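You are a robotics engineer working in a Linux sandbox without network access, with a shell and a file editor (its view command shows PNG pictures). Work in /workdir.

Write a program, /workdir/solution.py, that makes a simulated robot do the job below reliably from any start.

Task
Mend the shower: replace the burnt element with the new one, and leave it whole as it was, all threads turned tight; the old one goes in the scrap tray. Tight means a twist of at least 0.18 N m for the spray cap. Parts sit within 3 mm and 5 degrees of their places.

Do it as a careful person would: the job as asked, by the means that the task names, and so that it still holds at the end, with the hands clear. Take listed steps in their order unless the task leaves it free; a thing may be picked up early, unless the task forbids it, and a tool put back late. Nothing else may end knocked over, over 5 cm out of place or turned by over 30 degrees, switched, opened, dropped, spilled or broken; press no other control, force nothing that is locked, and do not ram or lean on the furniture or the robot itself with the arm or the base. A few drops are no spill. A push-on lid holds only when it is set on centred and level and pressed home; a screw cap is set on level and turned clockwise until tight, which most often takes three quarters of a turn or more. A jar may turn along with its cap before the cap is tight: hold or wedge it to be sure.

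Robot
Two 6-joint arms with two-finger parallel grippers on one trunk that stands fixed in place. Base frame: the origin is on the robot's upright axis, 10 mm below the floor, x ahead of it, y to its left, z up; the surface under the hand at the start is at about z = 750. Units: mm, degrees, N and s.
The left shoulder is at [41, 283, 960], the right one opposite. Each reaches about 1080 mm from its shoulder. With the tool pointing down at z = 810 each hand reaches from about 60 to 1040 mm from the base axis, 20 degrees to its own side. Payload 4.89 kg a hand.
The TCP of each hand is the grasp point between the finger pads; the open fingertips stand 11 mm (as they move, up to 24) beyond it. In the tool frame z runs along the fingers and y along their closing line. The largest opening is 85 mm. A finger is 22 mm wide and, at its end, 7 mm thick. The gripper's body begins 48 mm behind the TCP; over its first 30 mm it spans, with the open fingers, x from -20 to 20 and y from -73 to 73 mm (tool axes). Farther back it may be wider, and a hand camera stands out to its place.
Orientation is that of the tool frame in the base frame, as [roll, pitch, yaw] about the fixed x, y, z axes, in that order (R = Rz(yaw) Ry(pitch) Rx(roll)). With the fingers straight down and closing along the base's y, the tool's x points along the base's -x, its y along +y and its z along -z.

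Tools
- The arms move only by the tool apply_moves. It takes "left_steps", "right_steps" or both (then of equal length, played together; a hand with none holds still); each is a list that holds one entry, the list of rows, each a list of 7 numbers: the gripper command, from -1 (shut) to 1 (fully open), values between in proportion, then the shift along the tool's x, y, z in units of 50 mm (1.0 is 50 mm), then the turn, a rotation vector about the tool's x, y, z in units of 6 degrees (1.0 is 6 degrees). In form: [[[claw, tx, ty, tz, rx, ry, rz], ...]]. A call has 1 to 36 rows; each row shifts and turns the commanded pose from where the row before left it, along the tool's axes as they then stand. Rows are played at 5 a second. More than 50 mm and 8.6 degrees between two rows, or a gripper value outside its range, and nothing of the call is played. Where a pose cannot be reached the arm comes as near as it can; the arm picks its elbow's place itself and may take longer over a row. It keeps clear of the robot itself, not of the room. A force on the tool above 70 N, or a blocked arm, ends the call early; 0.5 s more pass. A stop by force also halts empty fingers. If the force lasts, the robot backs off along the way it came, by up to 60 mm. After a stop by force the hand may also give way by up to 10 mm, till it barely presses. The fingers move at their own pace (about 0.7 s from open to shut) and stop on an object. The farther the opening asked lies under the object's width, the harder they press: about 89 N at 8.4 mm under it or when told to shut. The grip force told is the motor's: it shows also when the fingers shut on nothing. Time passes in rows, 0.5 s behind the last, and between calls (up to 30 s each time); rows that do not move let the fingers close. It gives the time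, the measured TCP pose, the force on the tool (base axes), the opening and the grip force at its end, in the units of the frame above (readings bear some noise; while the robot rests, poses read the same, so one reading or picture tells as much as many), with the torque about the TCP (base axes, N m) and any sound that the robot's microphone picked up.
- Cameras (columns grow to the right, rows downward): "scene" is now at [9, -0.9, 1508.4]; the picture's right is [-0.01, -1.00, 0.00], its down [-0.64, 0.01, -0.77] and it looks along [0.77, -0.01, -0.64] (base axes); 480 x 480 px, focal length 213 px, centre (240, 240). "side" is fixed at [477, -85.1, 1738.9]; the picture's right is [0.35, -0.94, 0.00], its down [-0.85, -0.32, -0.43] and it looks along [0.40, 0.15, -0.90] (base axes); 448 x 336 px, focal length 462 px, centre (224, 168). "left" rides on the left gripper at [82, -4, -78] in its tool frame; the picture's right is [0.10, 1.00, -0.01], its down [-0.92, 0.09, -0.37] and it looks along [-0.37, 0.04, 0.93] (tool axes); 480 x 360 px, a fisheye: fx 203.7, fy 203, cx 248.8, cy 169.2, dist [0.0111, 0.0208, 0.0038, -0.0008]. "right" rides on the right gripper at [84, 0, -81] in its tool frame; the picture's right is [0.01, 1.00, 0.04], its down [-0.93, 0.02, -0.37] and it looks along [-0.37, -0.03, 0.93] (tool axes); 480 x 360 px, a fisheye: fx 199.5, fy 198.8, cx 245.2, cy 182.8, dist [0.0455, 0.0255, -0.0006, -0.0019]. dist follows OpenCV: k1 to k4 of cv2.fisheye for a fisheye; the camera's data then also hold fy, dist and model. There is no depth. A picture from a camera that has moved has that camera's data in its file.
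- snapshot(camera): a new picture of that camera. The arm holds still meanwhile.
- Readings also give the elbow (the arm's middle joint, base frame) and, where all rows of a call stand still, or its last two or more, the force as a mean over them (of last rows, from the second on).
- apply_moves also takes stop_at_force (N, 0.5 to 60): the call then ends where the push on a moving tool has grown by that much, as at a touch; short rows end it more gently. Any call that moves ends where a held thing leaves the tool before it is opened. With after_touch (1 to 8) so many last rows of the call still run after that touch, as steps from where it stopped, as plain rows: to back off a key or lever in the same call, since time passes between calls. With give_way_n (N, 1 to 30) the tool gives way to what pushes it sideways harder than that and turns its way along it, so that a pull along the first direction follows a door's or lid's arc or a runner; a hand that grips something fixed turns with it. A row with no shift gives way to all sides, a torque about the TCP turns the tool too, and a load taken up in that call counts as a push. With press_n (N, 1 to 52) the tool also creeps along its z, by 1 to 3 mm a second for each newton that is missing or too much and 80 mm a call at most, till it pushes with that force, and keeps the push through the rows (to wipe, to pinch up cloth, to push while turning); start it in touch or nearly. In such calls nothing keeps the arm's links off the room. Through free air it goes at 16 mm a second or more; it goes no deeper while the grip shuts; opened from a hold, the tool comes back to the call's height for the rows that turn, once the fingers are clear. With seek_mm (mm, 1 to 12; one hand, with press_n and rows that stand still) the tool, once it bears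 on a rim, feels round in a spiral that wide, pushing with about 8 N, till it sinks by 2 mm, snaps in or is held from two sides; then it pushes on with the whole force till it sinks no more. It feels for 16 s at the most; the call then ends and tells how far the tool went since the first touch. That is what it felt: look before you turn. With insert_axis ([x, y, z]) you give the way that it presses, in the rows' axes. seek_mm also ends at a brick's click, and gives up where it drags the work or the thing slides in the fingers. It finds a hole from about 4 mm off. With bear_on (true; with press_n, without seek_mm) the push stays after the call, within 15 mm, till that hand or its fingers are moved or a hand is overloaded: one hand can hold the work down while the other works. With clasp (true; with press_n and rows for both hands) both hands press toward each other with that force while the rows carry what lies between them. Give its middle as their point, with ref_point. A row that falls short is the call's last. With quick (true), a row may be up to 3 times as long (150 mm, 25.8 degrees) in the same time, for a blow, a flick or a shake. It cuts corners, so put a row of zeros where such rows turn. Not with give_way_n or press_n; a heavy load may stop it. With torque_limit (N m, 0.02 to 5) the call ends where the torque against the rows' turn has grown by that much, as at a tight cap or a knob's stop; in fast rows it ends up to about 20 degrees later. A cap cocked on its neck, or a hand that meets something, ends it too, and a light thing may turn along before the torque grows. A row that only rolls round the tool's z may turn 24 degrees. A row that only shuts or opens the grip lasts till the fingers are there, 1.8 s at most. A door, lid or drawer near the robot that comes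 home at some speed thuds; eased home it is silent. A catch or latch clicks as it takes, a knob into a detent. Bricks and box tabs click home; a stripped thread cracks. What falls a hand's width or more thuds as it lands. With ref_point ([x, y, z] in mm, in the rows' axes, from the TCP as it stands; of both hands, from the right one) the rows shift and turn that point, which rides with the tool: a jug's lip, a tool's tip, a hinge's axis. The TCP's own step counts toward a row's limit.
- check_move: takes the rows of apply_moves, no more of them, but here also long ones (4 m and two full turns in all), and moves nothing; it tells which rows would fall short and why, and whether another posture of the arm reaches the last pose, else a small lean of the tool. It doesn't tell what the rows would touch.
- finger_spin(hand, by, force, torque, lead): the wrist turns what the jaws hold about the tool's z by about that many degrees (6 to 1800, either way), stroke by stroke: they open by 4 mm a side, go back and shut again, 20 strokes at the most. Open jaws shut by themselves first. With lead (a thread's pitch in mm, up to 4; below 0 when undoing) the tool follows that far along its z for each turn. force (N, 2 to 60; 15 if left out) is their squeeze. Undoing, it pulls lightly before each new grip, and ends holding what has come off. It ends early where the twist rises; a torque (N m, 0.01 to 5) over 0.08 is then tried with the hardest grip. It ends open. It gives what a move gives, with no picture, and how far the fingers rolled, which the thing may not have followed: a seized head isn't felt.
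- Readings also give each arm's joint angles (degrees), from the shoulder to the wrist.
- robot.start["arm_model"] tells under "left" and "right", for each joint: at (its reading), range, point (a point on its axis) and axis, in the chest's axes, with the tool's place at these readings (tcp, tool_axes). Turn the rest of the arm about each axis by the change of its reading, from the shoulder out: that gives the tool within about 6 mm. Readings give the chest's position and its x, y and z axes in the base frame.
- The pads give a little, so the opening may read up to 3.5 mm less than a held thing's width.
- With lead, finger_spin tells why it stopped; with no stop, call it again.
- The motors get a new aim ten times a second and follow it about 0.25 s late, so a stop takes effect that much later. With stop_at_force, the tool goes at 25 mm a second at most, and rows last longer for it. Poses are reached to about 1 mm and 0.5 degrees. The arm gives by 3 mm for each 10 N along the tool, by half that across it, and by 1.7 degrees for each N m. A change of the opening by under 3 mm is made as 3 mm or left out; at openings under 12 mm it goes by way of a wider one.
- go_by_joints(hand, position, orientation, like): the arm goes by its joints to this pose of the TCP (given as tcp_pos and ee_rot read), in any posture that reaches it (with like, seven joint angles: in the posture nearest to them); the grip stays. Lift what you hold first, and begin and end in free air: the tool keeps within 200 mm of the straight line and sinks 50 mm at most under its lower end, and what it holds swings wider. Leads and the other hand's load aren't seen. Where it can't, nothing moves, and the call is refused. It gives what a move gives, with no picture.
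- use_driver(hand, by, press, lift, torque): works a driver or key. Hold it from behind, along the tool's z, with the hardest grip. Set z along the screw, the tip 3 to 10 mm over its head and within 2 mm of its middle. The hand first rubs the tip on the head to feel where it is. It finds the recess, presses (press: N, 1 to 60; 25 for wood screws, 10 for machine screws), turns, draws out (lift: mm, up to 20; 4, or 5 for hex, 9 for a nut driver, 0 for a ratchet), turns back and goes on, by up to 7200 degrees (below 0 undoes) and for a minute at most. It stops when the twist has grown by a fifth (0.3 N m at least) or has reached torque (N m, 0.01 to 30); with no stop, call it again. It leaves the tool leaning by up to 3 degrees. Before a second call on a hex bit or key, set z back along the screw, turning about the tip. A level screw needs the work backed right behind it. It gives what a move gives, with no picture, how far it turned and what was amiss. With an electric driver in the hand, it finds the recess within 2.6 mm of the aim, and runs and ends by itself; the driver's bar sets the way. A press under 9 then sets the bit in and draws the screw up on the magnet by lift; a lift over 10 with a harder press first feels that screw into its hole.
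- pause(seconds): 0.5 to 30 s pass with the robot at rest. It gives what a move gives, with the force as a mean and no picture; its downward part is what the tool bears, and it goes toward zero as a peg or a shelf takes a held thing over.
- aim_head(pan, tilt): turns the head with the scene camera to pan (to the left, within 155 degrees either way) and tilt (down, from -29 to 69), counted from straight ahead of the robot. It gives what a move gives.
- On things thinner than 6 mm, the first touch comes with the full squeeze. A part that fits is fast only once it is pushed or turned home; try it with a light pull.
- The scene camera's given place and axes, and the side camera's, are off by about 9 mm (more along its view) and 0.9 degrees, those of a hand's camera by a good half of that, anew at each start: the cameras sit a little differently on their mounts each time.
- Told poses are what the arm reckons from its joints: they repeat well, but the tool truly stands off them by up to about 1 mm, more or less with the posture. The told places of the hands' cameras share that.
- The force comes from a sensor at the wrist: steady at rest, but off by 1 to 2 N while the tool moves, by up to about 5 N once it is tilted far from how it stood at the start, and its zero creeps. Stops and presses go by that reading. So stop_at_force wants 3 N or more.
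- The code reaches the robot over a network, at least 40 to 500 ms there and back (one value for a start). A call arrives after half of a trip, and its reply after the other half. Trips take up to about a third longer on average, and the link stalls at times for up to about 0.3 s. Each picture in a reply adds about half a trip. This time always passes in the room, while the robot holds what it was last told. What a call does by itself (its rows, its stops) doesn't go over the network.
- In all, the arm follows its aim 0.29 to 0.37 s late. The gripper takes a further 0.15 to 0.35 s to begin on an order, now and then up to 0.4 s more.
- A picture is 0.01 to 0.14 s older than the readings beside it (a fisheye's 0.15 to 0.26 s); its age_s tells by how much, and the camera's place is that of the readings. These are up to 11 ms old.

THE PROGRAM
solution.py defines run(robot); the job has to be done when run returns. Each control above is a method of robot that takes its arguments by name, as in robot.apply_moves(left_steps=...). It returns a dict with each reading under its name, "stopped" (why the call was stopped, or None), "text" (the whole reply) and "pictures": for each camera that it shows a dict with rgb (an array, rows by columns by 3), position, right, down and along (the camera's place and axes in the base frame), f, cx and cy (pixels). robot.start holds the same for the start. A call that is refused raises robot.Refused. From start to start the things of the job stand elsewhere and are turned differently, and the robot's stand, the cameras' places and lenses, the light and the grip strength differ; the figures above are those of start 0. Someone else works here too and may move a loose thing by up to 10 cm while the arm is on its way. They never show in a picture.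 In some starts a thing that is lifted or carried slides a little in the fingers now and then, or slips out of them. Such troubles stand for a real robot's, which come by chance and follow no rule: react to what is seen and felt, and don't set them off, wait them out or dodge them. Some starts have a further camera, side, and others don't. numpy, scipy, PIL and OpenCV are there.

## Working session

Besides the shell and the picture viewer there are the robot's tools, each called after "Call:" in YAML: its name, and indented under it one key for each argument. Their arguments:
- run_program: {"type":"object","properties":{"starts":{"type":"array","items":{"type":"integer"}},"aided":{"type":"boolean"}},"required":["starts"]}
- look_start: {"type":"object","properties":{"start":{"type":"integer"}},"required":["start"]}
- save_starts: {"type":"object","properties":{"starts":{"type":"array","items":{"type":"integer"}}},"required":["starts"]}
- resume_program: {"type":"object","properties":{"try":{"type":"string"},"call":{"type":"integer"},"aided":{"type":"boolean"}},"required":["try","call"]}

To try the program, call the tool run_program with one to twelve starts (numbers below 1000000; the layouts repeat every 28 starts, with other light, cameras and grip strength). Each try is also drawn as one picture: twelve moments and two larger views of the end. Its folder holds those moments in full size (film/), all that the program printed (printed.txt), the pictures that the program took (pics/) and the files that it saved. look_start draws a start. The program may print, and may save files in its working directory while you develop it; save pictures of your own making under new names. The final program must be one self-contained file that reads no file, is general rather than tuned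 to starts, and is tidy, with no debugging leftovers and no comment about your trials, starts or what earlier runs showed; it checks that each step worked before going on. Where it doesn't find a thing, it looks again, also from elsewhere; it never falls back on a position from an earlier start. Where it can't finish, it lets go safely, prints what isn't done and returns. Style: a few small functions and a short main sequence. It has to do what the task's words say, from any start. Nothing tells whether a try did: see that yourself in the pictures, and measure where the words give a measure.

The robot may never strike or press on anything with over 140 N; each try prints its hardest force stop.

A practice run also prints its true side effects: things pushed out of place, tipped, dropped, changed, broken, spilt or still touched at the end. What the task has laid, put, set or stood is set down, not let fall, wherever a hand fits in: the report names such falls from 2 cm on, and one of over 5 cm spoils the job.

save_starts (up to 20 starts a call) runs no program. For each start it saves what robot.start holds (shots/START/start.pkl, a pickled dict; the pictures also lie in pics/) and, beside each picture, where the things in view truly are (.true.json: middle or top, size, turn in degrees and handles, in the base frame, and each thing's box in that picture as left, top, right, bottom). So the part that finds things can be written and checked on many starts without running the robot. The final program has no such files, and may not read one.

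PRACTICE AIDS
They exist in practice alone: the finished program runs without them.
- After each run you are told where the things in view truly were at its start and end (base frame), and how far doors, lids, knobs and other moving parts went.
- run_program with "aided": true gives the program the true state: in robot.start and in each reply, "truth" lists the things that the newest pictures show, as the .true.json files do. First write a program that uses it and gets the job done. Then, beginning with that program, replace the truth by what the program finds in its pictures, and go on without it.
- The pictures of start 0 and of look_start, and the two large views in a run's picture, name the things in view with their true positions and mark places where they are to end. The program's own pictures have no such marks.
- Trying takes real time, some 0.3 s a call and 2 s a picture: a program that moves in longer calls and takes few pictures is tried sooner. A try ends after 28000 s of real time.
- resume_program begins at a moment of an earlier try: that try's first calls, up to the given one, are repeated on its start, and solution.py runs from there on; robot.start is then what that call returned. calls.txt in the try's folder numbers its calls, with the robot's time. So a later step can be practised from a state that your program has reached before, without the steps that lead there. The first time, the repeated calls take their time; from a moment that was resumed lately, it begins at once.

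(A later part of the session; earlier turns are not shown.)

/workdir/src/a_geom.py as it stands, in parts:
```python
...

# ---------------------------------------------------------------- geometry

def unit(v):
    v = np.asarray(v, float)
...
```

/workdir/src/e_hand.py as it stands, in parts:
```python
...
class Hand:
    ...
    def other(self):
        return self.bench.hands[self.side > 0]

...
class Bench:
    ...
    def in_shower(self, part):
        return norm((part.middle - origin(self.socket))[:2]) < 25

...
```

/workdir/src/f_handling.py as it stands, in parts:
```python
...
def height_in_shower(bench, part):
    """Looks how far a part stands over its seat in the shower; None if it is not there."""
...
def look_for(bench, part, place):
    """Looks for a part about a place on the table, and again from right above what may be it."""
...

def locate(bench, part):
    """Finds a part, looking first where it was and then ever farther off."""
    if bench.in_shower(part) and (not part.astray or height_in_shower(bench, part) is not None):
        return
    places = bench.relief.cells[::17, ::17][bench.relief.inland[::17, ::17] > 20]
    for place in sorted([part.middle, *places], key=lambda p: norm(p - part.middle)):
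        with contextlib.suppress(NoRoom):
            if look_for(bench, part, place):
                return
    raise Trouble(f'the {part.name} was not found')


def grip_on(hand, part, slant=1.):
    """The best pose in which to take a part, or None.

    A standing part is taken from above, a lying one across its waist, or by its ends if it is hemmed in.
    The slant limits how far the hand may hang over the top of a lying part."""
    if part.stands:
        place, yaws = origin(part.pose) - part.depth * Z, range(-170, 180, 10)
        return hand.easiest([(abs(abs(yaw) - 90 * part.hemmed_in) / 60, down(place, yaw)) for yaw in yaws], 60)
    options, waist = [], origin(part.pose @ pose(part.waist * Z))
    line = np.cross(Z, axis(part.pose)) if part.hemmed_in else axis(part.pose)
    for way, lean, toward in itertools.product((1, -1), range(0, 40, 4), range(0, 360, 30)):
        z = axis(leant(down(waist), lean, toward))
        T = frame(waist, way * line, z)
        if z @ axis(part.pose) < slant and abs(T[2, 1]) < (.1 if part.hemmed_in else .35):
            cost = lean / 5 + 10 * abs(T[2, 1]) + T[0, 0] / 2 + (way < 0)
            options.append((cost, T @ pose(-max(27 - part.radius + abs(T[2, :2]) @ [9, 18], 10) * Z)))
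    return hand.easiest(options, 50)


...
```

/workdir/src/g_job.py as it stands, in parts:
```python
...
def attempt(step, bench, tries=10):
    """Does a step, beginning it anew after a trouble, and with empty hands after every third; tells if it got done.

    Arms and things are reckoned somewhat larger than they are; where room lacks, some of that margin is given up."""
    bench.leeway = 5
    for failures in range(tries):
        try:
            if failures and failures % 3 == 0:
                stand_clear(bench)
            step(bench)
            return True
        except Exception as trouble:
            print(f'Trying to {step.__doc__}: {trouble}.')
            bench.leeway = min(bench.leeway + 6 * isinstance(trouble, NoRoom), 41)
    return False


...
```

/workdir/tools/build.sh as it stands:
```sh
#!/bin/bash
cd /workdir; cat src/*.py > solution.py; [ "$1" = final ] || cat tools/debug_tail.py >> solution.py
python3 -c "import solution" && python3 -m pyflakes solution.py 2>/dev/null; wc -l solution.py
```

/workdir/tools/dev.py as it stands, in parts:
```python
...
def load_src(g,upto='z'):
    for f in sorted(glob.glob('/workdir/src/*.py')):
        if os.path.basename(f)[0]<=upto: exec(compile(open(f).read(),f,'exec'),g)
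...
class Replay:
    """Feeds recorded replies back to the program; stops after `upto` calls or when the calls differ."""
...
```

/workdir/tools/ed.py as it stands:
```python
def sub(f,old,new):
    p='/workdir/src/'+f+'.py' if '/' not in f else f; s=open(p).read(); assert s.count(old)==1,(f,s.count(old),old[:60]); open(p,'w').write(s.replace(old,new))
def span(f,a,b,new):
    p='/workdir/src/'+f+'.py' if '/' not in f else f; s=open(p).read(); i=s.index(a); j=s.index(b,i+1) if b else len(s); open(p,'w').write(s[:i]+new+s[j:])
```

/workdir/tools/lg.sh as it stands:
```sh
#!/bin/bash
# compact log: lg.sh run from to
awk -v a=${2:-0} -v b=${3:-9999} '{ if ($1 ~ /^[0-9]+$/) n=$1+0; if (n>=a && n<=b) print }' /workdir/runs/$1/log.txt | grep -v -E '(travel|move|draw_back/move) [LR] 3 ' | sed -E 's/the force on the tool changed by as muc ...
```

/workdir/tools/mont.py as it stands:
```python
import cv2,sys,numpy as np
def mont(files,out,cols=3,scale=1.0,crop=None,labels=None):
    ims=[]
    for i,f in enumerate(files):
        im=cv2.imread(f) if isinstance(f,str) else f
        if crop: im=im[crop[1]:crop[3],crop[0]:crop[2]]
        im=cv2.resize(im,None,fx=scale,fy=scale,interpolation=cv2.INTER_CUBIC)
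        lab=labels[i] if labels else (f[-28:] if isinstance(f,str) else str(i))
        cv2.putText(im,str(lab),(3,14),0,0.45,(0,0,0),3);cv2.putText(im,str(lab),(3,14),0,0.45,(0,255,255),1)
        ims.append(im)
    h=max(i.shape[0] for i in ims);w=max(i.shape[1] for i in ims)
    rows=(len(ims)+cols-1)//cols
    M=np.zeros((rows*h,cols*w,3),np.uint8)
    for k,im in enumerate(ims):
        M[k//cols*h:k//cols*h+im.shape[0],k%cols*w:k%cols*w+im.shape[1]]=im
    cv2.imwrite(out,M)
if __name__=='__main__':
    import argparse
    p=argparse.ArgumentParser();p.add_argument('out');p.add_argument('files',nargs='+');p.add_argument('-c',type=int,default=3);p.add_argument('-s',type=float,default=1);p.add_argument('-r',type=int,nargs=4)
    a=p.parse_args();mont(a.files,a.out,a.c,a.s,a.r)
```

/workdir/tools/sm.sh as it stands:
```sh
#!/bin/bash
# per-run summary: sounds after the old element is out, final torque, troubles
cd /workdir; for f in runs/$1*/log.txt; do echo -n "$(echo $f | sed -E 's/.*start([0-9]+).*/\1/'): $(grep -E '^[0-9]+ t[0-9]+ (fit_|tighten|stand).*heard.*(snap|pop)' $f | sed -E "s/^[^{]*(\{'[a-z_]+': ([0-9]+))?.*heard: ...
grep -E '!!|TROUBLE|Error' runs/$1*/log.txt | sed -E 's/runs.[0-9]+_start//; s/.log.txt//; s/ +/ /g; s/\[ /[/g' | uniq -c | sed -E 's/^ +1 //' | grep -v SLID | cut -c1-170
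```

Call:
run_program:
  starts: [86,92,85,94,95,96,97,98,99,100,101,102]
  aided: true

```text
start 86: the program ran to its end; ended at 3071 s after 1293 calls; force stops 0; side effects: es new on the floor; picture: runs/035_start86/film.png
truly, at the start (base frame, mm): new element middle [759.0, -201.0, 749.0], turned -154.0 degrees; spray cap middle [851.0, -123.0, 846.0], turned 25.0 degrees; scrap top [802.0, 158.0, 740.0], turned -88.0 degrees; hand soap bottle middle [712.0, -42.0, 863.0], turned -139.0 degrees
truly, at the end (base frame, mm): heating cup middle [720.0, -530.0, 765.0], turned 159.0 degrees; new element middle [-198.0, 311.0, 9.0], turned 116.0 degrees; spray cap middle [659.0, -380.0, 768.0], turned -157.0 degrees; burnt element middle [802.0, 163.0, 753.0], turned -115.0 degrees; scrap top [802.0, 157.0, 740.0], turned -88.0 degrees
Trying to plug the new element in: the new element slipped out of the fingers.
Trying to plug the new element in: the new element was not found.
Trying to plug the new element in: the new element was not found.
Trying to plug the new element in: the new element was not found.
Trying to plug the new element in: the new element was not found.
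Trying to plug the new element in: the new element was not found.
Trying to plug the new element in: the new element was not found.
Trying to plug the new element in: the new element was not found.
Trying to plug the new element in: the new element was not found.
Trying to plug the new element in: the new element was not found.
Not done: plug the new element in, put the heating cup back, screw the spray cap on, turn the spray cap tight
calls 1293 real 2226 s cpu 211 s

start 92: the program ran to its end; ended at 821 s after 311 calls; force stops 0; side effects: none; picture: runs/035_start92/film.png
truly, at the start (base frame, mm): new element middle [786.0, 122.0, 752.0], turned 155.0 degrees; spray cap middle [871.0, 206.0, 841.0], turned 0.0 degrees; scrap top [793.0, 443.0, 744.0], turned -92.0 degrees; dish soap bottle middle [620.0, 238.0, 838.0], turned -126.0 degrees; spray bottle middle [790.0, -99.0, 875.0], turned 106.0 degrees; scrap tray middle [793.0, 443.0, 755.0], turned -92.0 degrees
truly, at the end (base frame, mm): new element middle [871.0, 206.0, 829.0], turned -77.0 degrees; spray cap middle [871.0, 206.0, 841.0], turned 94.0 degrees; burnt element middle [788.0, 413.0, 756.0], turned 68.0 degrees; scrap top [793.0, 443.0, 744.0], turned -92.0 degrees; dish soap bottle middle [620.0, 238.0, 838.0], turned -126.0 degrees
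The shower is mended.
calls 311 real 643 s cpu 39 s

start 85: the program ran to its end; ended at 736 s after 322 calls; force stops 0; side effects: none; picture: runs/035_start85/film.png
truly, at the start (base frame, mm): new element middle [918.0, -391.0, 749.0], turned -164.0 degrees; spray cap middle [850.0, -167.0, 837.0], turned 74.0 degrees; scrap top [909.0, 98.0, 741.0], turned -99.0 degrees; wooden block middle [768.0, -427.0, 747.0], turned -48.0 degrees; hand soap bottle middle [726.0, 161.0, 864.0], turned 52.0 degrees
truly, at the end (base frame, mm): heating cup middle [849.0, -167.0, 832.0], turned -100.0 degrees; new element middle [850.0, -167.0, 824.0], turned 82.0 degrees; spray cap middle [850.0, -167.0, 835.0], turned -68.0 degrees; burnt element middle [905.0, 93.0, 753.0], turned 130.0 degrees; scrap top [909.0, 98.0, 741.0], turned -99.0 degrees; hand soap bottle middle [726.0, 161.0, 864.0], turned 52.0 degrees
Trying to put the heating cup back: the heating cup is no longer where it was.
The shower is mended.
calls 322 real 588 s cpu 41 s

start 94: the program ran to its end; ended at 767 s after 305 calls; force stops 0; side effects: none; picture: runs/035_start94/film.png
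truly, at the start (base frame, mm): new element middle [690.0, -281.0, 749.0], turned 150.0 degrees; spray cap middle [861.0, -111.0, 839.0], turned 46.0 degrees; scrap top [904.0, 134.0, 741.0], turned -94.0 degrees; cotton pad pack middle [653.0, 11.0, 829.0], turned 153.0 degrees; glued pipe middle [698.0, -90.0, 792.0], turned -101.0 degrees; wooden block middle [743.0, -351.0, 747.0], turned -103.0 degrees
truly, at the end (base frame, mm): heating cup middle [862.0, -109.0, 834.0], turned -101.0 degrees; new element middle [861.0, -111.0, 827.0], turned 83.0 degrees; spray cap middle [861.0, -111.0, 838.0], turned 113.0 degrees; burnt element middle [892.0, 115.0, 753.0], turned 161.0 degrees; scrap top [904.0, 133.0, 741.0], turned -94.0 degrees
The shower is mended.
calls 305 real 621 s cpu 38 s

start 95: the program ran to its end; ended at 714 s after 287 calls; force stops 0; side effects: none; picture: runs/035_start95/film.png
truly, at the start (base frame, mm): new element middle [815.0, -178.0, 743.0], turned -117.0 degrees; spray cap middle [850.0, 71.0, 827.0], turned -86.0 degrees; scrap top [838.0, 360.0, 735.0], turned -70.0 degrees
truly, at the end (base frame, mm): new element middle [850.0, 71.0, 816.0], turned -84.0 degrees; spray cap middle [850.0, 71.0, 827.0], turned -71.0 degrees; burnt element middle [833.0, 367.0, 747.0], turned 106.0 degrees; scrap top [838.0, 360.0, 735.0], turned -70.0 degrees
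The shower is mended.
calls 287 real 569 s cpu 38 s

start 96: the program ran to its end; ended at 726 s after 293 calls; force stops 0; side effects: none; picture: runs/035_start96/film.png
truly, at the start (base frame, mm): new element middle [956.0, -214.0, 751.0], turned 52.0 degrees; spray cap middle [848.0, 21.0, 846.0], turned 163.0 degrees; scrap top [794.0, 278.0, 742.0], turned -92.0 degrees
truly, at the end (base frame, mm): new element middle [848.0, 21.0, 832.0], turned -87.0 degrees; spray cap middle [848.0, 21.0, 844.0], turned 31.0 degrees; burnt element middle [789.0, 282.0, 755.0], turned 69.0 degrees; scrap top [794.0, 278.0, 742.0], turned -92.0 degrees
The shower is mended.
calls 293 real 595 s cpu 38 s

start 97: the program ran to its end; ended at 758 s after 342 calls; force stops 0; side effects: none; picture: runs/035_start97/film.png
truly, at the start (base frame, mm): new element middle [743.0, -158.0, 762.0], turned -137.0 degrees; spray cap middle [828.0, 17.0, 859.0], turned 132.0 degrees; scrap top [798.0, 311.0, 753.0], turned -92.0 degrees; hand soap bottle middle [686.0, 549.0, 877.0], turned 75.0 degrees; scrap tray middle [798.0, 311.0, 764.0], turned -92.0 degrees
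truly, at the end (base frame, mm): new element middle [828.0, 17.0, 845.0], turned -89.0 degrees; spray cap middle [828.0, 17.0, 857.0], turned -80.0 degrees; burnt element middle [806.0, 307.0, 766.0], turned 69.0 degrees; scrap top [798.0, 311.0, 753.0], turned -92.0 degrees; hand soap bottle middle [686.0, 549.0, 877.0], turned 75.0 degrees
Trying to plug the new element in: the new element slipped out of the fingers.
Trying to put the heating cup back: the heating cup slipped out of the fingers.
The shower is mended.
calls 342 real 600 s cpu 45 s

start 98: the program ran to its end; ended at 799 s after 311 calls; force stops 0; side effects: none; picture: runs/035_start98/film.png
truly, at the start (base frame, mm): new element middle [888.0, -137.0, 743.0], turned -171.0 degrees; spray cap middle [906.0, 130.0, 828.0], turned -82.0 degrees; scrap top [869.0, 420.0, 735.0], turned -81.0 degrees; hair cream tub middle [730.0, 56.0, 806.0], turned 158.0 degrees
truly, at the end (base frame, mm): new element middle [906.0, 130.0, 817.0], turned 98.0 degrees; spray cap middle [906.0, 130.0, 828.0], turned -35.0 degrees; burnt element middle [864.0, 418.0, 747.0], turned -67.0 degrees; scrap top [869.0, 420.0, 735.0], turned -81.0 degrees
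Trying to plug the new element in: the new element is no longer where it was.
The shower is mended.
calls 311 real 631 s cpu 39 s

start 99: the program ran to its end; ended at 821 s after 327 calls; force stops 0; side effects: none; picture: runs/035_start99/film.png
truly, at the start (base frame, mm): new element middle [757.0, -321.0, 757.0], turned -125.0 degrees; spray cap middle [830.0, -20.0, 842.0], turned -7.0 degrees; scrap top [869.0, 273.0, 749.0], turned -104.0 degrees; scrap tray middle [869.0, 273.0, 760.0], turned -104.0 degrees; wooden block middle [763.0, -242.0, 773.0], turned 138.0 degrees
truly, at the end (base frame, mm): new element middle [830.0, -20.0, 831.0], turned 85.0 degrees; spray cap middle [830.0, -20.0, 842.0], turned 88.0 degrees; burnt element middle [862.0, 267.0, 761.0], turned 113.0 degrees; scrap top [869.0, 274.0, 749.0], turned -104.0 degrees
The shower is mended.
calls 327 real 648 s cpu 39 s

start 100: the program ran to its end; ended at 718 s after 292 calls; force stops 0; side effects: none; picture: runs/035_start100/film.png
truly, at the start (base frame, mm): new element middle [813.0, -3.0, 758.0], turned -19.0 degrees; spray cap middle [856.0, 224.0, 855.0], turned 27.0 degrees; scrap top [801.0, 475.0, 749.0], turned -89.0 degrees; hand soap bottle middle [621.0, 315.0, 873.0], turned -74.0 degrees; scrap tray middle [801.0, 475.0, 760.0], turned -89.0 degrees; glued pipe middle [713.0, 209.0, 800.0], turned 15.0 degrees
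truly, at the end (base frame, mm): new element middle [856.0, 224.0, 842.0], turned -77.0 degrees; spray cap middle [856.0, 224.0, 854.0], turned 129.0 degrees; burnt element middle [793.0, 480.0, 762.0], turned -9.0 degrees; scrap top [801.0, 476.0, 749.0], turned -89.0 degrees; hand soap bottle middle [621.0, 315.0, 873.0], turned -74.0 degrees; glued pipe middle [713.0, 209.0, 800.0], turned 15.0 degrees
The shower is mended.
calls 292 real 581 s cpu 39 s

start 101: the program ran to its end; ended at 853 s after 348 calls; force stops 0; side effects: none; picture: runs/035_start101/film.png
truly, at the start (base frame, mm): new element middle [820.0, -507.0, 755.0], turned 122.0 degrees; spray cap middle [824.0, -268.0, 853.0], turned -29.0 degrees; scrap top [861.0, 8.0, 746.0], turned -88.0 degrees; hand soap bottle middle [658.0, -220.0, 869.0], turned -45.0 degrees
truly, at the end (base frame, mm): new element middle [824.0, -268.0, 840.0], turned -102.0 degrees; spray cap middle [824.0, -268.0, 852.0], turned -37.0 degrees; burnt element middle [861.0, 9.0, 759.0], turned -170.0 degrees; scrap top [861.0, 8.0, 746.0], turned -88.0 degrees; hand soap bottle middle [658.0, -220.0, 869.0], turned -45.0 degrees
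Trying to plug the new element in: the new element slipped out of the fingers.
Trying to plug the new element in: the new element slipped out of the fingers.
The shower is mended.
calls 348 real 672 s cpu 46 s

start 102: the program ran to its end; ended at 721 s after 299 calls; force stops 0; side effects: none; picture: runs/035_start102/film.png
truly, at the start (base frame, mm): new element middle [756.0, 56.0, 755.0], turned 161.0 degrees; spray cap middle [830.0, 129.0, 843.0], turned 83.0 degrees; scrap top [748.0, 408.0, 747.0], turned -75.0 degrees; scrap tray middle [748.0, 408.0, 757.0], turned -75.0 degrees
truly, at the end (base frame, mm): new element middle [830.0, 129.0, 831.0], turned 104.0 degrees; spray cap middle [830.0, 129.0, 842.0], turned 48.0 degrees; burnt element middle [755.0, 407.0, 759.0], turned -78.0 degrees; scrap top [756.0, 407.0, 747.0], turned -75.0 degrees
The shower is mended.
calls 299 real 605 s cpu 39 s
```

```bash
cd /workdir; tools/sm.sh 035 | grep -v 'not found' | cut -c1-400;  grep -B12 -A2 'TROUBLE.*slipped' runs/035_start86/log.txt | sed -E 's/ +/ /g; s/\[ /[/g; s/fit_element.//' | grep -v '> fit' | cut -c1-200; grep -h meeting_place runs/035*/log.txt | uniq | tr -d '[]>' | awk '{printf "%d,%d,%d,%d ", $2,$3,$4,$6}'
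```

```text
100: snap@38, seek3 Tz0.45; 101: snap@55, seek3 Tz0.5; 102: snap@20, seek3 Tz0.47; 85: snap@38, seek3 Tz0.83; 86:  seek0 Tz; 92: snap@4, seek3 Tz0.77; 94: snap@38, seek3 Tz0.86; 95: snap@20, seek3 Tz0.5; 96: snap@38, seek3 Tz0.56; 97: snap@8, seek3 Tz0.94; 98: snap@38, seek3 Tz0.5; 99: snap@8, seek3 Tz0.51; 
101:TROUBLE fit_element/fetch/pass_over_table/set_down/bring/travel/read the new element slipped out of the fingers
101:TROUBLE fit_element/fetch/hand_over/bring/move/read the new element slipped out of the fingers
102: !! MOVED scrap tray base [748. 408. 757.] 0 -> [756. 407. 757.] 0 at 112 scrap_burnt/set_down/lower/feel
85: !! MOVED heating cup base [599. -530. 763.] 0 -> [654. -539. 763.] 0 at 228 fit_cup/fetch/take_up/pick/travel
85:TROUBLE fit_cup/fetch/take_up/pick the heating cup is no longer where it was
86:TROUBLE fit_element/measure_element/travel/read the new element slipped out of the fingers
97:TROUBLE fit_element/fetch/hand_over/bring/travel/read the new element slipped out of the fingers
97:TROUBLE fit_cup/sink_in/bring/travel/read the heating cup slipped out of the fingers
98: !! MOVED new element base [888. -137. 743.] 92 -> [840. -104. 743.] 92 at 129 fit_element/fetch/take_up/pick/travel
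98:TROUBLE fit_element/fetch/take_up/pick the new element is no longer where it was
199 fetch/hand_over SNAP right new eleme [612, 298, 832] y61 t43; spray cap [659, -380, 768] y-157 t0; burnt ele [802, 163, 753] y-115 t92
200 t464 fetch/hand_over/take/feel R 19 {'stop_at_force': 5} [607.6 271.6 858.5] [135.2 -0.3 165.1] F [0.9 0.5 0.5] Tz 0.06 w 46.1 g 0.2 
201 t466 fetch/hand_over/take/move R 3 [607.7 271.6 860.1] [135. 0.2 164.6] F [0.7 0.6 0.1] Tz 0.03 w 46.1 g 0.1 
202 t467 fetch/hand_over/take/move R 3 [607.6 271.3 859.4] [135.2 -0.3 165.1] F [0.6 0.4 0.2] Tz 0.04 w 46.1 g 0.0 
203 t469 fetch/hand_over/take/grasp/jaws R 3 [607. 271.4 859.5] [135.2 -0.3 165.1] F [1. 1.1 2. ] Tz 0.09 w 24.5 g 33.6 
204 t471 fetch/hand_over/release/jaws L 3 [615.2 309.2 837.8] [-179.6 49.1 75. ] F [-1.2 0.1 -0.7] Tz 0.06 w 40.3 g 0.1 
205 t473 fetch/hand_over/draw_back/move L 5 [631.1 368.1 889.9] [-179.6 49.1 75. ] F [-1.4 0.5 -0.8] Tz 0.07 w 40.8 g 0.1 
206 t474 fetch/hand_over/draw_back/move L 3 [631.4 366.9 891.1] [-179.6 49.1 75. ] F [-1.4 1.1 -0.7] Tz 0.09 w 40.8 g 0.1 
207 t476 jaws R 3 [606.9 271.3 859.1] [135.2 -0.3 165.1] F [1. 0.4 0.4] Tz 0.06 w 24.5 g 81.3 
 > meeting_place [615. 300. 830.] yaw -15
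208 t480 measure_element/travel R 16 [601.3 249.6 870.4] [145.6 40.4 -151.4] F [1.2 1. 0.2] Tz 0.08 w 0.0 g 55.8 STOP row 9 (right hand): the held thing left the tool; the commanded pose is now the me
 !! SLID new element right [1.5 -1.3 38.4] 43 -> [165.7 82.7 79. ] 92 at 208 measure_element/travel
TROUBLE measure_element/travel/read the new element slipped out of the fingers
209 t487 fetch/locate/look_for/look_at/rest/travel R 29 [479.6 -399.9 1125.1] [-179.9 -0.1 -179.9] F [-0.1 0.7 0.3] Tz 0.0 w 0.0 g 66.6 ['heard: thud, thud, thud']
210 t489 fetch/locate/look_for/look_at/rest/travel R 3 [479.6 -399.8 1125.1] [-179.9 -0.1 -179.9] F [0. 0.4 0.1] Tz 0.0 w 0.0 g 66.7 
840,0,911,-15 640,50,835,-30 765,-200,838,15 665,-350,866,15 615,300,830,-15 740,100,907,-30 590,-250,831,15 740,-300,826,15 740,-350,833,15 715,-350,845,15 615,300,861,-15 640,-300,839,0 
```

```bash
cd /workdir && tools/lg.sh 035_start102 104 116 230 | sed 's/scrap_burnt.//'; grep -h -B1 'scrap_burnt/set_down/let_go/release' runs/03[45]*/log.txt | grep lower | sed -E 's/.*\} (\[[^]]*\] \[[^]]*\] F \[[^]]*\]).*(row [0-9]+).*/\1 \2/; s/ +/ /g' | cut -c1-90; python3 - <<'E'
import sys; sys.path.insert(0,'/workdir/tools')
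from dev import *
load_src(globals())
o=[]
for f in sorted(glob.glob('runs/03[45]*/log.txt')):
    run=f.split('/')[1]; r=Replay(run)
    for l in open(f):
        if 'scrap_burnt/set_down/let_go/release' in l:
            n=int(l.split()[0]); t=r.calls[n-2][2]['truth']; t=t.get('things',[]) if isinstance(t,dict) else t; t={x['name']:x for x in t}
            try: o.append((run[9:],int(t['burnt element']['centre'][2]-t['scrap']['top'][2]),int(t['burnt element']['tilt'])))
            except KeyError: pass
print(o)
E
```

```text
104 t244 take_up/take_out/jaws L 3 [829.9 129.4 916.2] [179.8 0.2 94.7] F [0.4 0.2 0. ] Tz 0.01 w 21.8 g 18.7 
105 t247 look_at_tray/look_at/travel L 12 [747.4 334.4 918.4] [-179.9 -0.2 90.3] F [0. 0. -0.2] Tz 0.03 w 21.8 g 18.7 
107 look_at_tray/look_at SNAP left heating c [600, 130, 769] y9 t0; new eleme [756, 56, 755] y161 t92; spray cap [540, 340, 773] y-77 t0; burnt ele [747, 333, 879] y-81 t0
108 t254 set_down/bring/travel L 20 [731.3 374.4 882.9] [-154.5 16. -120. ] F [1.7 -0.7 1.1] Tz 0.07 w 21.8 g 19.0 
109 t258 set_down/bring/travel L 19 [717.4 409.2 839.2] [-179.7 -54.8 -0.6] F [2.1 0.3 2. ] Tz -0.02 w 21.8 g 19.0 
111 t262 set_down/lower/feel L 11 {'saf': 4.0} [716.8 407.2 800.7] [-179.4 -55.2 -0.3] F [2. 0.1 2.2] Tz 0.02 w 21.8 g 19.1 
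112 t266 set_down/lower/feel L 21 {'saf': 4.0} [717.3 407.6 783.5] [179.5 -55. 0.1] F [1.5 -0.5 2.4] Tz 0.08 w 21.8 g 19.5 STOP row 17 force 
 !! SLID burnt element left [-0.3 0.4 39.4] 55 -> [4.2 0.3 38.2] 68 at 112 set_down/lower/feel
 !! MOVED scrap tray base [748. 408. 757.] 0 -> [756. 407. 757.] 0 at 112 set_down/lower/feel
113 t268 set_down/let_go/release/jaws L 3 [717.2 407.6 783.6] [179.5 -55. 0.1] F [1.8 -0.3 2.4] Tz 0.06 w 38.1 g 0.1 
114 t270 set_down/let_go/draw_back/move L 4 [676.5 407.4 812.6] [179.5 -55. 0.1] F [2.7 -0.4 1.1] Tz 0.05 w 38.1 g 0.1 
116 t274 look_at_tray/look_at/travel L 11 [678. 407.4 917.4] [-179.9 0.2 0. ] F [0.5 0.3 0.2] Tz 0.02 w 38.1 g 0.1 
[834.5 26. 792.8] [180. -55.1 -39.8] F [-0.6 2. 0.9] row 15
[906.7 82.8 778.3] [-144.4 -45.2 -65.2] F [-1.4 1. 3.8] row 13
[822.9 91.9 781.8] [179.5 -55.4 0.4] F [-0.2 -3. 2.9] row 13
[831.4 356.4 798.8] [-179.6 -55.3 -60.1] F [ 2. -0.4 1.1] row 12
[884.1 110.6 783.7] [-179.7 -55.3 -20.3] F [ 1.3 -0.8 2.2] row 13
[767.6 170.9 787.7] [-179.5 -55. -20.1] F [ 2.8 -1.5 -0.4] row 11
[783.7 322.8 777.9] [-179.6 -54.9 -20.7] F [ 5.9 -1.6 2.1] row 14
[795.7 356.8 781.8] [-179.8 -45.1 -80. ] F [-2.2 0.7 1.9] row 14
[884. 94.6 786.4] [-179.9 -45.1 39.7] F [1.4 2.3 3.6] row 17
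[942.6 208.7 775.6] [ 179.9 0.1 -179.7] F [ 0.1 -0.1 0.3] row 9
[762.4 450.8 788.1] [179.9 -55.4 -19.9] F [-2.1 0.4 1.5] row 11
[899.9 127.8 790.6] [-144.3 -45.3 -45.5] F [0.8 0.6 0.9] row 14
[806. 509. 795.5] [179.4 -55. -99.6] F [-1.3 -2.9 3.6] row 13
[870.1 -32.8 793.2] [179.5 -55. 100.4] F [ 3.7 -1.9 4.6] row 12
 !! MOVED scrap tray base [748. 408. 757.] 0 -> [756. 407. 757.] 0 at 112 scrap_burnt/set_
[891.2 82.3 789.5] [179.9 -45.3 40. ] F [ 0.7 -1.1 0. ] row 14
[769.1 175. 788.8] [179.9 -55.3 -20.1] F [ 2.8 -1.3 0.4] row 11
[762.5 446.6 789.1] [-179.9 -55.5 -20.1] F [-1.1 0.6 1.8] row 14
[900.9 110.6 798.4] [-160.1 -29.9 44.8] F [0.4 1.4 1.7] row 12
[812.3 350.7 782.1] [-179.8 -45.2 19.8] F [0.2 0. 1.2] row 15
[762.1 290.9 788.1] [179.7 -54.9 -20. ] F [2.8 1.2 1.3] row 14
[769. 319.2 800.2] [-179.8 -55.4 -20.4] F [0.2 3.4 1. ] row 13
[843. 406.9 784. ] [179.9 -45.3 20.2] F [0. 0.3 0.4] row 13
[847.6 266.9 795.4] [-179.9 -45.2 19.7] F [-1.7 -0.4 3.4] row 14
[('73', 22, 55), ('77', 20, 56), ('81', 22, 56), ('84', 22, 53), ('85', 20, 56), ('86', 23, 56), ('88', 19, 55), ('89', 20, 45), ('90', 21, 46), ('91', 12, 92), ('92', 22, 55), ('93', 20, 55), ('100', 22, 55), ('101', 22, 55), ('102', 18, 68), ('85', 21, 45), ('86', 24, 53), ('92', 22, 55), ('94', 26, 36), ('95', 21, 45), ('96', 22, 52), ('97', 22, 56), ('98', 24, 46), ('99', 21, 45)]
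```

```bash
cd /workdir && python3 - <<'E'
import sys; sys.path.insert(0,'tools')
from ed import *
sub('a_geom','''

# ---------------------------------------------------------------- geometry''','''

class Lost(Trouble):
    """A part is nowhere to be seen."""


# ---------------------------------------------------------------- geometry''')
span('f_handling','def locate(','def grip_on(','''def locate(bench, part):
    """Finds a part, looking first where it was and then ever farther off, in up to three staggered rounds."""
    for shift in (0, 6, 12):
        if bench.in_shower(part) and (not part.astray or height_in_shower(bench, part) is not None):
            return
        some = np.s_[shift::17, shift::17]
        places = bench.relief.cells[some][bench.relief.inland[some] > 20]
        for place in sorted([part.middle, *places], key=lambda p: norm(p - part.middle)):
            with contextlib.suppress(NoRoom):
                if look_for(bench, part, place):
                    return
    raise Lost(f'the {part.name} was not found')


''')
sub('g_job','''            bench.leeway = min(''','''            if isinstance(trouble, Lost):
                break
            bench.leeway = min(''')
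E
tools/build.sh
```

```text
1670 solution.py
```

Call:
run_program:
  starts: [103,104,105,106,107,108,109,110,112,113,114,115]
  aided: true

```text
start 103: the program ran to its end; ended at 880 s after 375 calls; force stops 0; side effects: none; picture: runs/036_start103/film.png
truly, at the start (base frame, mm): new element middle [736.0, -269.0, 745.0], turned -93.0 degrees; spray cap middle [841.0, -122.0, 832.0], turned 56.0 degrees; scrap top [870.0, 168.0, 738.0], turned -84.0 degrees; citric acid beaker middle [650.0, 175.0, 779.0], turned -130.0 degrees; hand soap bottle middle [696.0, -92.0, 861.0], turned 25.0 degrees; wooden block middle [840.0, -378.0, 757.0], turned -88.0 degrees; scrap tray middle [870.0, 168.0, 750.0], turned -84.0 degrees
truly, at the end (base frame, mm): heating cup middle [841.0, -123.0, 827.0], turned -90.0 degrees; new element middle [841.0, -122.0, 820.0], turned -96.0 degrees; spray cap middle [841.0, -122.0, 831.0], turned 4.0 degrees; burnt element middle [870.0, 166.0, 750.0], turned -114.0 degrees; scrap top [870.0, 168.0, 738.0], turned -84.0 degrees; citric acid beaker middle [650.0, 175.0, 779.0], turned -130.0 degrees
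Trying to screw the spray cap on: the spray cap did not go down into its seat.
The shower is mended.
calls 375 real 748 s cpu 49 s

start 104: the program ran to its end; ended at 298 s after 127 calls; force stops 0; side effects: es burnt is still touched; picture: runs/036_start104/film.png
truly, at the start (base frame, mm): new element middle [960.0, -316.0, 761.0], turned -64.0 degrees; spray cap middle [883.0, -93.0, 856.0], turned 18.0 degrees; scrap top [893.0, 170.0, 752.0], turned -106.0 degrees; cotton pad pack middle [653.0, 71.0, 840.0], turned 84.0 degrees; glued pipe middle [669.0, 206.0, 803.0], turned 153.0 degrees; hand soap bottle middle [725.0, -45.0, 875.0], turned -154.0 degrees
truly, at the end (base frame, mm): heating cup middle [721.0, -470.0, 776.0], turned 157.0 degrees; new element middle [960.0, -316.0, 761.0], turned -64.0 degrees; spray cap middle [660.0, -320.0, 780.0], turned -133.0 degrees; burnt element middle [724.0, 366.0, 1016.0], turned 34.0 degrees; scrap top [893.0, 170.0, 752.0], turned -106.0 degrees; glued pipe middle [669.0, 206.0, 803.0], turned 153.0 degrees; cotton pad pack middle [653.0, 71.0, 840.0], turned 84.0 degrees; scrap tray middle [893.0, 170.0, 763.0], turned -106.0 degrees; hand soap bottle middle [725.0, -45.0, 875.0], turned -154.0 degrees
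Trying to pull the burnt element out and lay it in the scrap tray: the right arm has no clear way.
Trying to pull the burnt element out and lay it in the scrap tray: the right arm was unable to go on.
Trying to pull the burnt element out and lay it in the scrap tray: the right arm was unable to go on.
Trying to pull the burnt element out and lay it in the scrap tray: the right arm has no clear way.
Trying to pull the burnt element out and lay it in the scrap tray: the right arm was unable to go on.
Trying to pull the burnt element out and lay it in the scrap tray: the right arm was unable to go on.
Trying to pull the burnt element out and lay it in the scrap tray: the right arm has no clear way.
Trying to pull the burnt element out and lay it in the scrap tray: the right arm was unable to go on.
Trying to pull the burnt element out and lay it in the scrap tray: the right arm was unable to go on.
Trying to pull the burnt element out and lay it in the scrap tray: the right arm has no clear way.
Trying to take the hands away: the right arm has no clear way.
Trying to take the hands away: the right arm has no clear way.
Trying to take the hands away: the right arm has no clear way.
Trying to take the hands away: the right arm has no clear way.
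Trying to take the hands away: the right arm has no clear way.
Trying to take the hands away: the right arm has no clear way.
Trying to take the hands away: the right arm has no clear way.
Trying to take the hands away: the right arm has no clear way.
Trying to take the hands away: the right arm has no clear way.
Trying to take the hands away: the right arm has no clear way.
Not done: pull the burnt element out and lay it in the scrap tray, find the socket's holes, plug the new element in, put the heating cup back, screw the spray cap on, turn the spray cap tight
calls 127 real 302 s cpu 38 s

start 105: the program ran to its end; ended at 799 s after 319 calls; force stops 0; side effects: none; picture: runs/036_start105/film.png
truly, at the start (base frame, mm): new element middle [878.0, -394.0, 744.0], turned -47.0 degrees; spray cap middle [885.0, -190.0, 831.0], turned -99.0 degrees; scrap top [936.0, 72.0, 736.0], turned -114.0 degrees; dish soap bottle middle [708.0, -56.0, 829.0], turned -45.0 degrees
truly, at the end (base frame, mm): heating cup middle [886.0, -191.0, 827.0], turned -100.0 degrees; new element middle [885.0, -190.0, 820.0], turned 84.0 degrees; spray cap middle [885.0, -190.0, 831.0], turned -32.0 degrees; burnt element middle [936.0, 68.0, 748.0], turned 170.0 degrees; scrap top [936.0, 72.0, 736.0], turned -114.0 degrees
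The shower is mended.
calls 319 real 629 s cpu 45 s

start 106: the program ran to its end; ended at 1016 s after 411 calls; force stops 0; side effects: none; picture: runs/036_start106/film.png
truly, at the start (base frame, mm): new element middle [734.0, -198.0, 757.0], turned 171.0 degrees; spray cap middle [832.0, -25.0, 853.0], turned -91.0 degrees; scrap top [850.0, 220.0, 747.0], turned -78.0 degrees; cotton pad pack middle [696.0, 20.0, 836.0], turned 81.0 degrees; wooden block middle [809.0, -258.0, 754.0], turned -97.0 degrees; scrap tray middle [850.0, 220.0, 758.0], turned -78.0 degrees
truly, at the end (base frame, mm): heating cup middle [833.0, -24.0, 849.0], turned -91.0 degrees; new element middle [832.0, -25.0, 841.0], turned -93.0 degrees; spray cap middle [832.0, -25.0, 853.0], turned 3.0 degrees; burnt element middle [854.0, 220.0, 761.0], turned 94.0 degrees; scrap top [851.0, 220.0, 747.0], turned -78.0 degrees
The shower is mended.
calls 411 real 800 s cpu 47 s

start 107: the program ran to its end; ended at 916 s after 364 calls; force stops 0; side effects: none; picture: runs/036_start107/film.png
truly, at the start (base frame, mm): new element middle [784.0, -385.0, 760.0], turned 99.0 degrees; spray cap middle [844.0, -55.0, 860.0], turned 92.0 degrees; scrap top [858.0, 224.0, 751.0], turned -102.0 degrees; dish soap bottle middle [751.0, -522.0, 845.0], turned 26.0 degrees; citric acid beaker middle [692.0, 30.0, 792.0], turned -67.0 degrees
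truly, at the end (base frame, mm): heating cup middle [844.0, -56.0, 855.0], turned 46.0 degrees; new element middle [844.0, -55.0, 846.0], turned 86.0 degrees; spray cap middle [844.0, -55.0, 859.0], turned 119.0 degrees; burnt element middle [842.0, 236.0, 765.0], turned 119.0 degrees; scrap top [858.0, 224.0, 751.0], turned -102.0 degrees; dish soap bottle middle [751.0, -522.0, 845.0], turned 26.0 degrees
Trying to lift the heating cup off: the heating cup slipped out of the fingers.
The shower is mended.
calls 364 real 707 s cpu 54 s

start 108: the program ran to its end; ended at 364 s after 145 calls; force stops 0; side effects: es burnt is still touched; picture: runs/036_start108/film.png
truly, at the start (base frame, mm): new element middle [785.0, -445.0, 762.0], turned -160.0 degrees; spray cap middle [885.0, -262.0, 858.0], turned -103.0 degrees; scrap top [937.0, 15.0, 752.0], turned -115.0 degrees; hand torch middle [702.0, -14.0, 832.0], turned -6.0 degrees
truly, at the end (base frame, mm): heating cup middle [630.0, -320.0, 778.0], turned 165.0 degrees; new element middle [785.0, -445.0, 762.0], turned -160.0 degrees; spray cap middle [629.0, -530.0, 781.0], turned -137.0 degrees; burnt element middle [755.0, 160.0, 812.0], turned -116.0 degrees; scrap top [937.0, 15.0, 752.0], turned -115.0 degrees; hand torch middle [702.0, -14.0, 832.0], turned -6.0 degrees; scrap tray middle [937.0, 15.0, 763.0], turned -115.0 degrees; dish soap bottle middle [754.0, -173.0, 846.0], turned 93.0 degrees
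Trying to pull the burnt element out and lay it in the scrap tray: the left arm has no clear way.
Trying to pull the burnt element out and lay it in the scrap tray: the left arm has no clear way.
Trying to pull the burnt element out and lay it in the scrap tray: the left arm has no clear way.
Trying to pull the burnt element out and lay it in the scrap tray: the left arm has no clear way.
Trying to pull the burnt element out and lay it in the scrap tray: the left arm has no clear way.
Trying to pull the burnt element out and lay it in the scrap tray: the left arm has no clear way.
Trying to pull the burnt element out and lay it in the scrap tray: the left arm has no clear way.
Trying to pull the burnt element out and lay it in the scrap tray: the left arm has no clear way.
Trying to pull the burnt element out and lay it in the scrap tray: the left arm has no clear way.
Trying to pull the burnt element out and lay it in the scrap tray: the left arm has no clear way.
Trying to take the hands away: the left arm has no clear way.
Trying to take the hands away: the left arm has no clear way.
Trying to take the hands away: the left arm has no clear way.
Trying to take the hands away: the left arm has no clear way.
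Trying to take the hands away: the left arm has no clear way.
Trying to take the hands away: the left arm has no clear way.
Trying to take the hands away: the left arm has no clear way.
Trying to take the hands away: the left arm has no clear way.
Trying to take the hands away: the left arm has no clear way.
Trying to take the hands away: the left arm has no clear way.
Not done: pull the burnt element out and lay it in the scrap tray, find the socket's holes, plug the new element in, put the heating cup back, screw the spray cap on, turn the spray cap tight
calls 145 real 341 s cpu 41 s

start 109: the program ran to its end; ended at 914 s after 389 calls; force stops 0; side effects: none; picture: runs/036_start109/film.png
truly, at the start (base frame, mm): new element middle [761.0, -346.0, 743.0], turned -96.0 degrees; spray cap middle [838.0, -166.0, 839.0], turned -96.0 degrees; scrap top [852.0, 93.0, 734.0], turned -87.0 degrees; hair cream tub middle [619.0, -536.0, 806.0], turned -57.0 degrees
truly, at the end (base frame, mm): heating cup middle [837.0, -166.0, 835.0], turned -86.0 degrees; new element middle [838.0, -166.0, 826.0], turned -95.0 degrees; spray cap middle [838.0, -166.0, 839.0], turned 36.0 degrees; burnt element middle [861.0, 90.0, 747.0], turned 84.0 degrees; scrap top [853.0, 93.0, 734.0], turned -87.0 degrees; hair cream tub middle [619.0, -536.0, 806.0], turned -57.0 degrees
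Trying to plug the new element in: the new element slipped out of the fingers.
Trying to plug the new element in: there is no room to take the new element.
Trying to put the heating cup back: the heating cup is no longer where it was.
The shower is mended.
calls 389 real 722 s cpu 52 s

start 110: the program ran to its end; ended at 712 s after 295 calls; force stops 0; side effects: none; picture: runs/036_start110/film.png
truly, at the start (base frame, mm): new element middle [792.0, -51.0, 756.0], turned -58.0 degrees; spray cap middle [839.0, 151.0, 843.0], turned 13.0 degrees; scrap top [758.0, 397.0, 748.0], turned -68.0 degrees; glued pipe middle [702.0, 156.0, 799.0], turned -148.0 degrees; tallow tub middle [848.0, -251.0, 840.0], turned -106.0 degrees; scrap tray middle [758.0, 397.0, 758.0], turned -68.0 degrees
truly, at the end (base frame, mm): new element middle [839.0, 151.0, 831.0], turned -79.0 degrees; spray cap middle [839.0, 151.0, 842.0], turned 87.0 degrees; burnt element middle [762.0, 400.0, 760.0], turned 129.0 degrees; scrap top [759.0, 397.0, 748.0], turned -68.0 degrees
Trying to lift the heating cup off: the heating cup slipped out of the fingers.
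The shower is mended.
calls 295 real 575 s cpu 46 s

start 112: the program ran to its end; ended at 851 s after 337 calls; force stops 0; side effects: none; picture: runs/036_start112/film.png
truly, at the start (base frame, mm): new element middle [798.0, -132.0, 762.0], turned -89.0 degrees; spray cap middle [856.0, 72.0, 856.0], turned -61.0 degrees; scrap top [847.0, 329.0, 754.0], turned -89.0 degrees; hair cream tub middle [633.0, 282.0, 825.0], turned 86.0 degrees; dish soap bottle middle [660.0, -9.0, 847.0], turned -165.0 degrees
truly, at the end (base frame, mm): new element middle [856.0, 71.0, 844.0], turned -86.0 degrees; spray cap middle [856.0, 72.0, 856.0], turned 43.0 degrees; burnt element middle [852.0, 334.0, 767.0], turned 26.0 degrees; scrap top [847.0, 329.0, 754.0], turned -89.0 degrees; hair cream tub middle [633.0, 282.0, 825.0], turned 86.0 degrees
Trying to put the heating cup back: the heating cup did not go down into its seat.
The shower is mended.
calls 337 real 645 s cpu 45 s

start 113: the program ran to its end; ended at 739 s after 319 calls; force stops 0; side effects: none; picture: runs/036_start113/film.png
truly, at the start (base frame, mm): new element middle [918.0, -388.0, 749.0], turned -164.0 degrees; spray cap middle [850.0, -167.0, 837.0], turned 74.0 degrees; scrap top [909.0, 98.0, 741.0], turned -99.0 degrees; wooden block middle [768.0, -427.0, 747.0], turned -48.0 degrees; scrap tray middle [909.0, 98.0, 752.0], turned -99.0 degrees
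truly, at the end (base frame, mm): heating cup middle [849.0, -168.0, 832.0], turned -99.0 degrees; new element middle [850.0, -167.0, 824.0], turned -98.0 degrees; spray cap middle [850.0, -167.0, 835.0], turned -69.0 degrees; burnt element middle [914.0, 95.0, 753.0], turned 70.0 degrees; scrap top [909.0, 98.0, 741.0], turned -99.0 degrees
Trying to plug the new element in: the new element is no longer where it was.
The shower is mended.
calls 319 real 598 s cpu 48 s

start 114: the program ran to its end; ended at 837 s after 298 calls; force stops 0; side effects: none; picture: runs/036_start114/film.png
truly, at the start (base frame, mm): new element middle [763.0, -207.0, 749.0], turned -77.0 degrees; spray cap middle [851.0, -123.0, 846.0], turned 25.0 degrees; scrap top [802.0, 157.0, 740.0], turned -88.0 degrees; hand torch middle [636.0, 132.0, 819.0], turned -167.0 degrees; glued pipe middle [639.0, -50.0, 790.0], turned 29.0 degrees
truly, at the end (base frame, mm): heating cup middle [850.0, -124.0, 841.0], turned -83.0 degrees; new element middle [851.0, -123.0, 833.0], turned 98.0 degrees; spray cap middle [851.0, -123.0, 845.0], turned -37.0 degrees; burnt element middle [803.0, 162.0, 753.0], turned -171.0 degrees; scrap top [803.0, 157.0, 740.0], turned -88.0 degrees; hand torch middle [636.0, 132.0, 819.0], turned -167.0 degrees
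The shower is mended.
calls 298 real 631 s cpu 44 s

start 115: the program ran to its end; ended at 753 s after 291 calls; force stops 0; side effects: none; picture: runs/036_start115/film.png
truly, at the start (base frame, mm): new element middle [783.0, -308.0, 759.0], turned 5.0 degrees; spray cap middle [852.0, 10.0, 851.0], turned -96.0 degrees; scrap top [870.0, 285.0, 751.0], turned -106.0 degrees; wooden block middle [803.0, -177.0, 772.0], turned -127.0 degrees
truly, at the end (base frame, mm): new element middle [852.0, 10.0, 839.0], turned -97.0 degrees; spray cap middle [852.0, 10.0, 851.0], turned -10.0 degrees; burnt element middle [873.0, 278.0, 764.0], turned 71.0 degrees; scrap top [870.0, 285.0, 751.0], turned -106.0 degrees
The shower is mended.
calls 291 real 578 s cpu 44 s
```

```bash
cd /workdir && tools/lg.sh 036_start104 108 121 200 | sed 's/scrap_burnt.//'| grep -v '> fi'; echo; tools/lg.sh 036_start108 118 146 200 | sed 's/scrap_burnt.//' | grep -v -E '> fi|SNAP' | uniq; cat > exp/t_noway.py <<'E'
import sys; sys.path.insert(0,'tools')
from dev import *
g={}; load_src(g); g['cv2'].setNumThreads(1)
run=sys.argv[1]; r=Replay(run); b=g['Bench'](r)
H=g['Hand']; old=H.travel; K=[]
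def tr(self,goal,alone=True):
    K.append((r.n,self.name,self.pose,goal,self.other.pose,self.load and self.load.name,self.hold,self.opening,b.leeway,[(p.name,p.pose) for p in b.parts]))
    old(self,goal,alone)
H.travel=tr
import io,contextlib
try:
    with contextlib.redirect_stdout(io.StringIO()):
        for s in g['STEPS']:
            if not g['attempt'](s,b): break
except Done: pass
print('done',r.n); pickle.dump((K,b.relief.__dict__,b.table,b.cap.size),open(f'runs/{run}/travels.pkl','wb'))
E
python3 exp/t_noway.py 036_start104 & python3 exp/t_noway.py 036_start108; wait
```

```text
108 t257 remove_cup/put_aside/park/set_down/let_go/draw_back/move R 4 [719.7 -469.6 844.2] [-179.9 0.1 -179.9] F [0.3 -0.1 -0.3] Tz -0.01 w 55.2 g 0.0 
109 t259 remove_cup/put_aside/locate/look_for/look_at/travel R 7 [789.6 -469.7 887.2] [179.6 0.1 -179.9] F [0. 0.7 -0.1] Tz -0.02 w 55.2 g 0.0 
111 remove_cup/put_aside/locate/look_for/look_at SNAP right heating c [721, -470, 776] y157 t0; new eleme [960, -316, 761] y-64 t92; spray cap [660, -320, 780] y-133 t0; burnt ele [883, -93, 843] y-98
112 t266 take_up/take_out/reach_in/travel R 19 [883.7 -93.1 910.5] [179.7 0. -75.3] F [-0.2 -0.3 0.3] Tz -0.02 w 52.4 g 0.1 
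114 t269 take_up/take_out/reach_in/take/feel R 8 {'saf': 5} [882.8 -92.5 883.8] [-179.8 -0.1 -74.8] F [0.9 0.7 0.3] Tz -0.02 w 52.4 g 0.2 
117 t274 take_up/take_out/reach_in/take/grasp/jaws R 3 [882.9 -93.1 884.1] [-179.8 -0.1 -74.8] F [0.5 0.3 -0.1] Tz -0.04 w 23.7 g 17.9 
118 t275 take_up/take_out/jaws R 3 [882.9 -93.1 884.1] [-179.8 -0.1 -74.9] F [0.4 0.1 0.2] Tz -0.04 w 23.7 g 31.0 
119 t279 take_up/take_out/lift_out/feel R 18 {'saf': 60} [882.9 -92.7 935. ] [-179.8 -0.1 -74.8] F [0.4 -0.1 -0.9] Tz -0.02 w 23.7 g 30.9 ['heard: pop']
120 t280 take_up/take_out/jaws R 3 [882.9 -92.7 934.9] [-179.8 -0.1 -74.8] F [0.4 0. -0.8] Tz -0.02 w 23.7 g 19.5 
TROUBLE pass_over_table/set_down/bring/travel the right arm has no clear way
121 t286 pass_over_table/set_down/bring/travel R 22 [768.5 178.4 1039.3] [147.3 19.6 138.1] F [1.3 -0.3 -1. ] Tz 0.08 w 23.7 g 20.1 

118 t302 take_up/take_out/lift_out/feel R 19 {'saf': 60} [884.2 -262.3 937.3] [-179.8 0.2 -94.6] F [0.3 -0.3 -1.1] Tz -0.02 w 24.1 g 92.0 
119 t303 take_up/take_out/jaws R 3 [884.2 -262.2 937.2] [-179.8 0.2 -94.6] F [0.3 -0.2 -1.1] Tz -0.02 w 24.1 g 50.2 
120 t311 pass_over_table/set_down/bring/travel R 31 [718.1 160.3 843.8] [179.7 -55.1 -0.2] F [0.6 -1.8 -1. ] Tz 0.23 w 24.1 g 49.9 
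122 t315 pass_over_table/set_down/lower/feel R 11 {'saf': 4.0} [716.9 159.5 805.6] [-179.6 -54.8 -0.3] F [0.3 -1.8 -0.9] Tz 0.24 w 24.1 g 50.2 
123 t318 pass_over_table/set_down/lower/feel R 22 {'saf': 4.0} [717.1 159.5 797.7] [-179.5 -55.3 -0.3] F [0.7 -1.3 -0.2] Tz 0.17 w 24.1 g 49.9 STOP row 11 force 
124 t320 pass_over_table/set_down/let_go/release/jaws R 3 [717.1 159.5 797.6] [-179.9 -54.9 0. ] F [0.6 -1.2 -0.9] Tz 0.14 w 40.8 g 0.0 
125 t321 pass_over_table/set_down/let_go/draw_back/move R 4 [676. 159.1 826.1] [-179.9 -54.9 0. ] F [1. -1.8 -0.9] Tz 0.21 w 40.8 g 0.4 
127 t330 locate/look_for/look_at/rest/travel R 31 [480.1 -399.8 1125.4] [-179.7 0. -180. ] F [0.2 0.2 -1. ] Tz 0.0 w 40.8 g 0.0 
129 t336 locate/look_for/look_at/travel L 21 [819.2 159.2 881.8] [180. 0.1 -179.9] F [0.1 1.4 0.7] Tz 0.02 w 85.3 g 0.0 
132 t346 take_up/pick/travel L 35 [756. 162.7 831. ] [-180. 0.2 0.3] F [0.2 0.9 0.6] Tz 0.01 w 38.1 g 0.1 
140 t357 take_up/pick/take/feel L 10 {'saf': 5} [758.9 158.9 775.8] [-179.8 -0.2 -0.3] F [-0.5 0.2 0.7] Tz 0.0 w 38.1 g 0.2 
143 t361 take_up/pick/take/grasp/jaws L 3 [758.5 160.4 775.9] [179.7 0. -0.8] F [-0.6 0.1 0.7] Tz 0.0 w 22.8 g 28.0 
144 t363 take_up/pick/draw_back/move L 4 [758.8 161.4 826. ] [179.7 0. -0.8] F [-0.2 0.2 0. ] Tz 0.01 w 22.8 g 27.9 
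TROUBLE look_at_tray/look_at/travel the left arm has no clear way
TROUBLE stand_clear/park/set_down/bring/travel the left arm has no clear way
TROUBLE look_at_tray/look_at/travel the left arm has no clear way
TROUBLE stand_clear/park/set_down/bring/travel the left arm has no clear way
TROUBLE look_at_tray/look_at/travel the left arm has no clear way
TROUBLE stand_clear/park/set_down/bring/travel the left arm has no clear way
done 127
done 145
```

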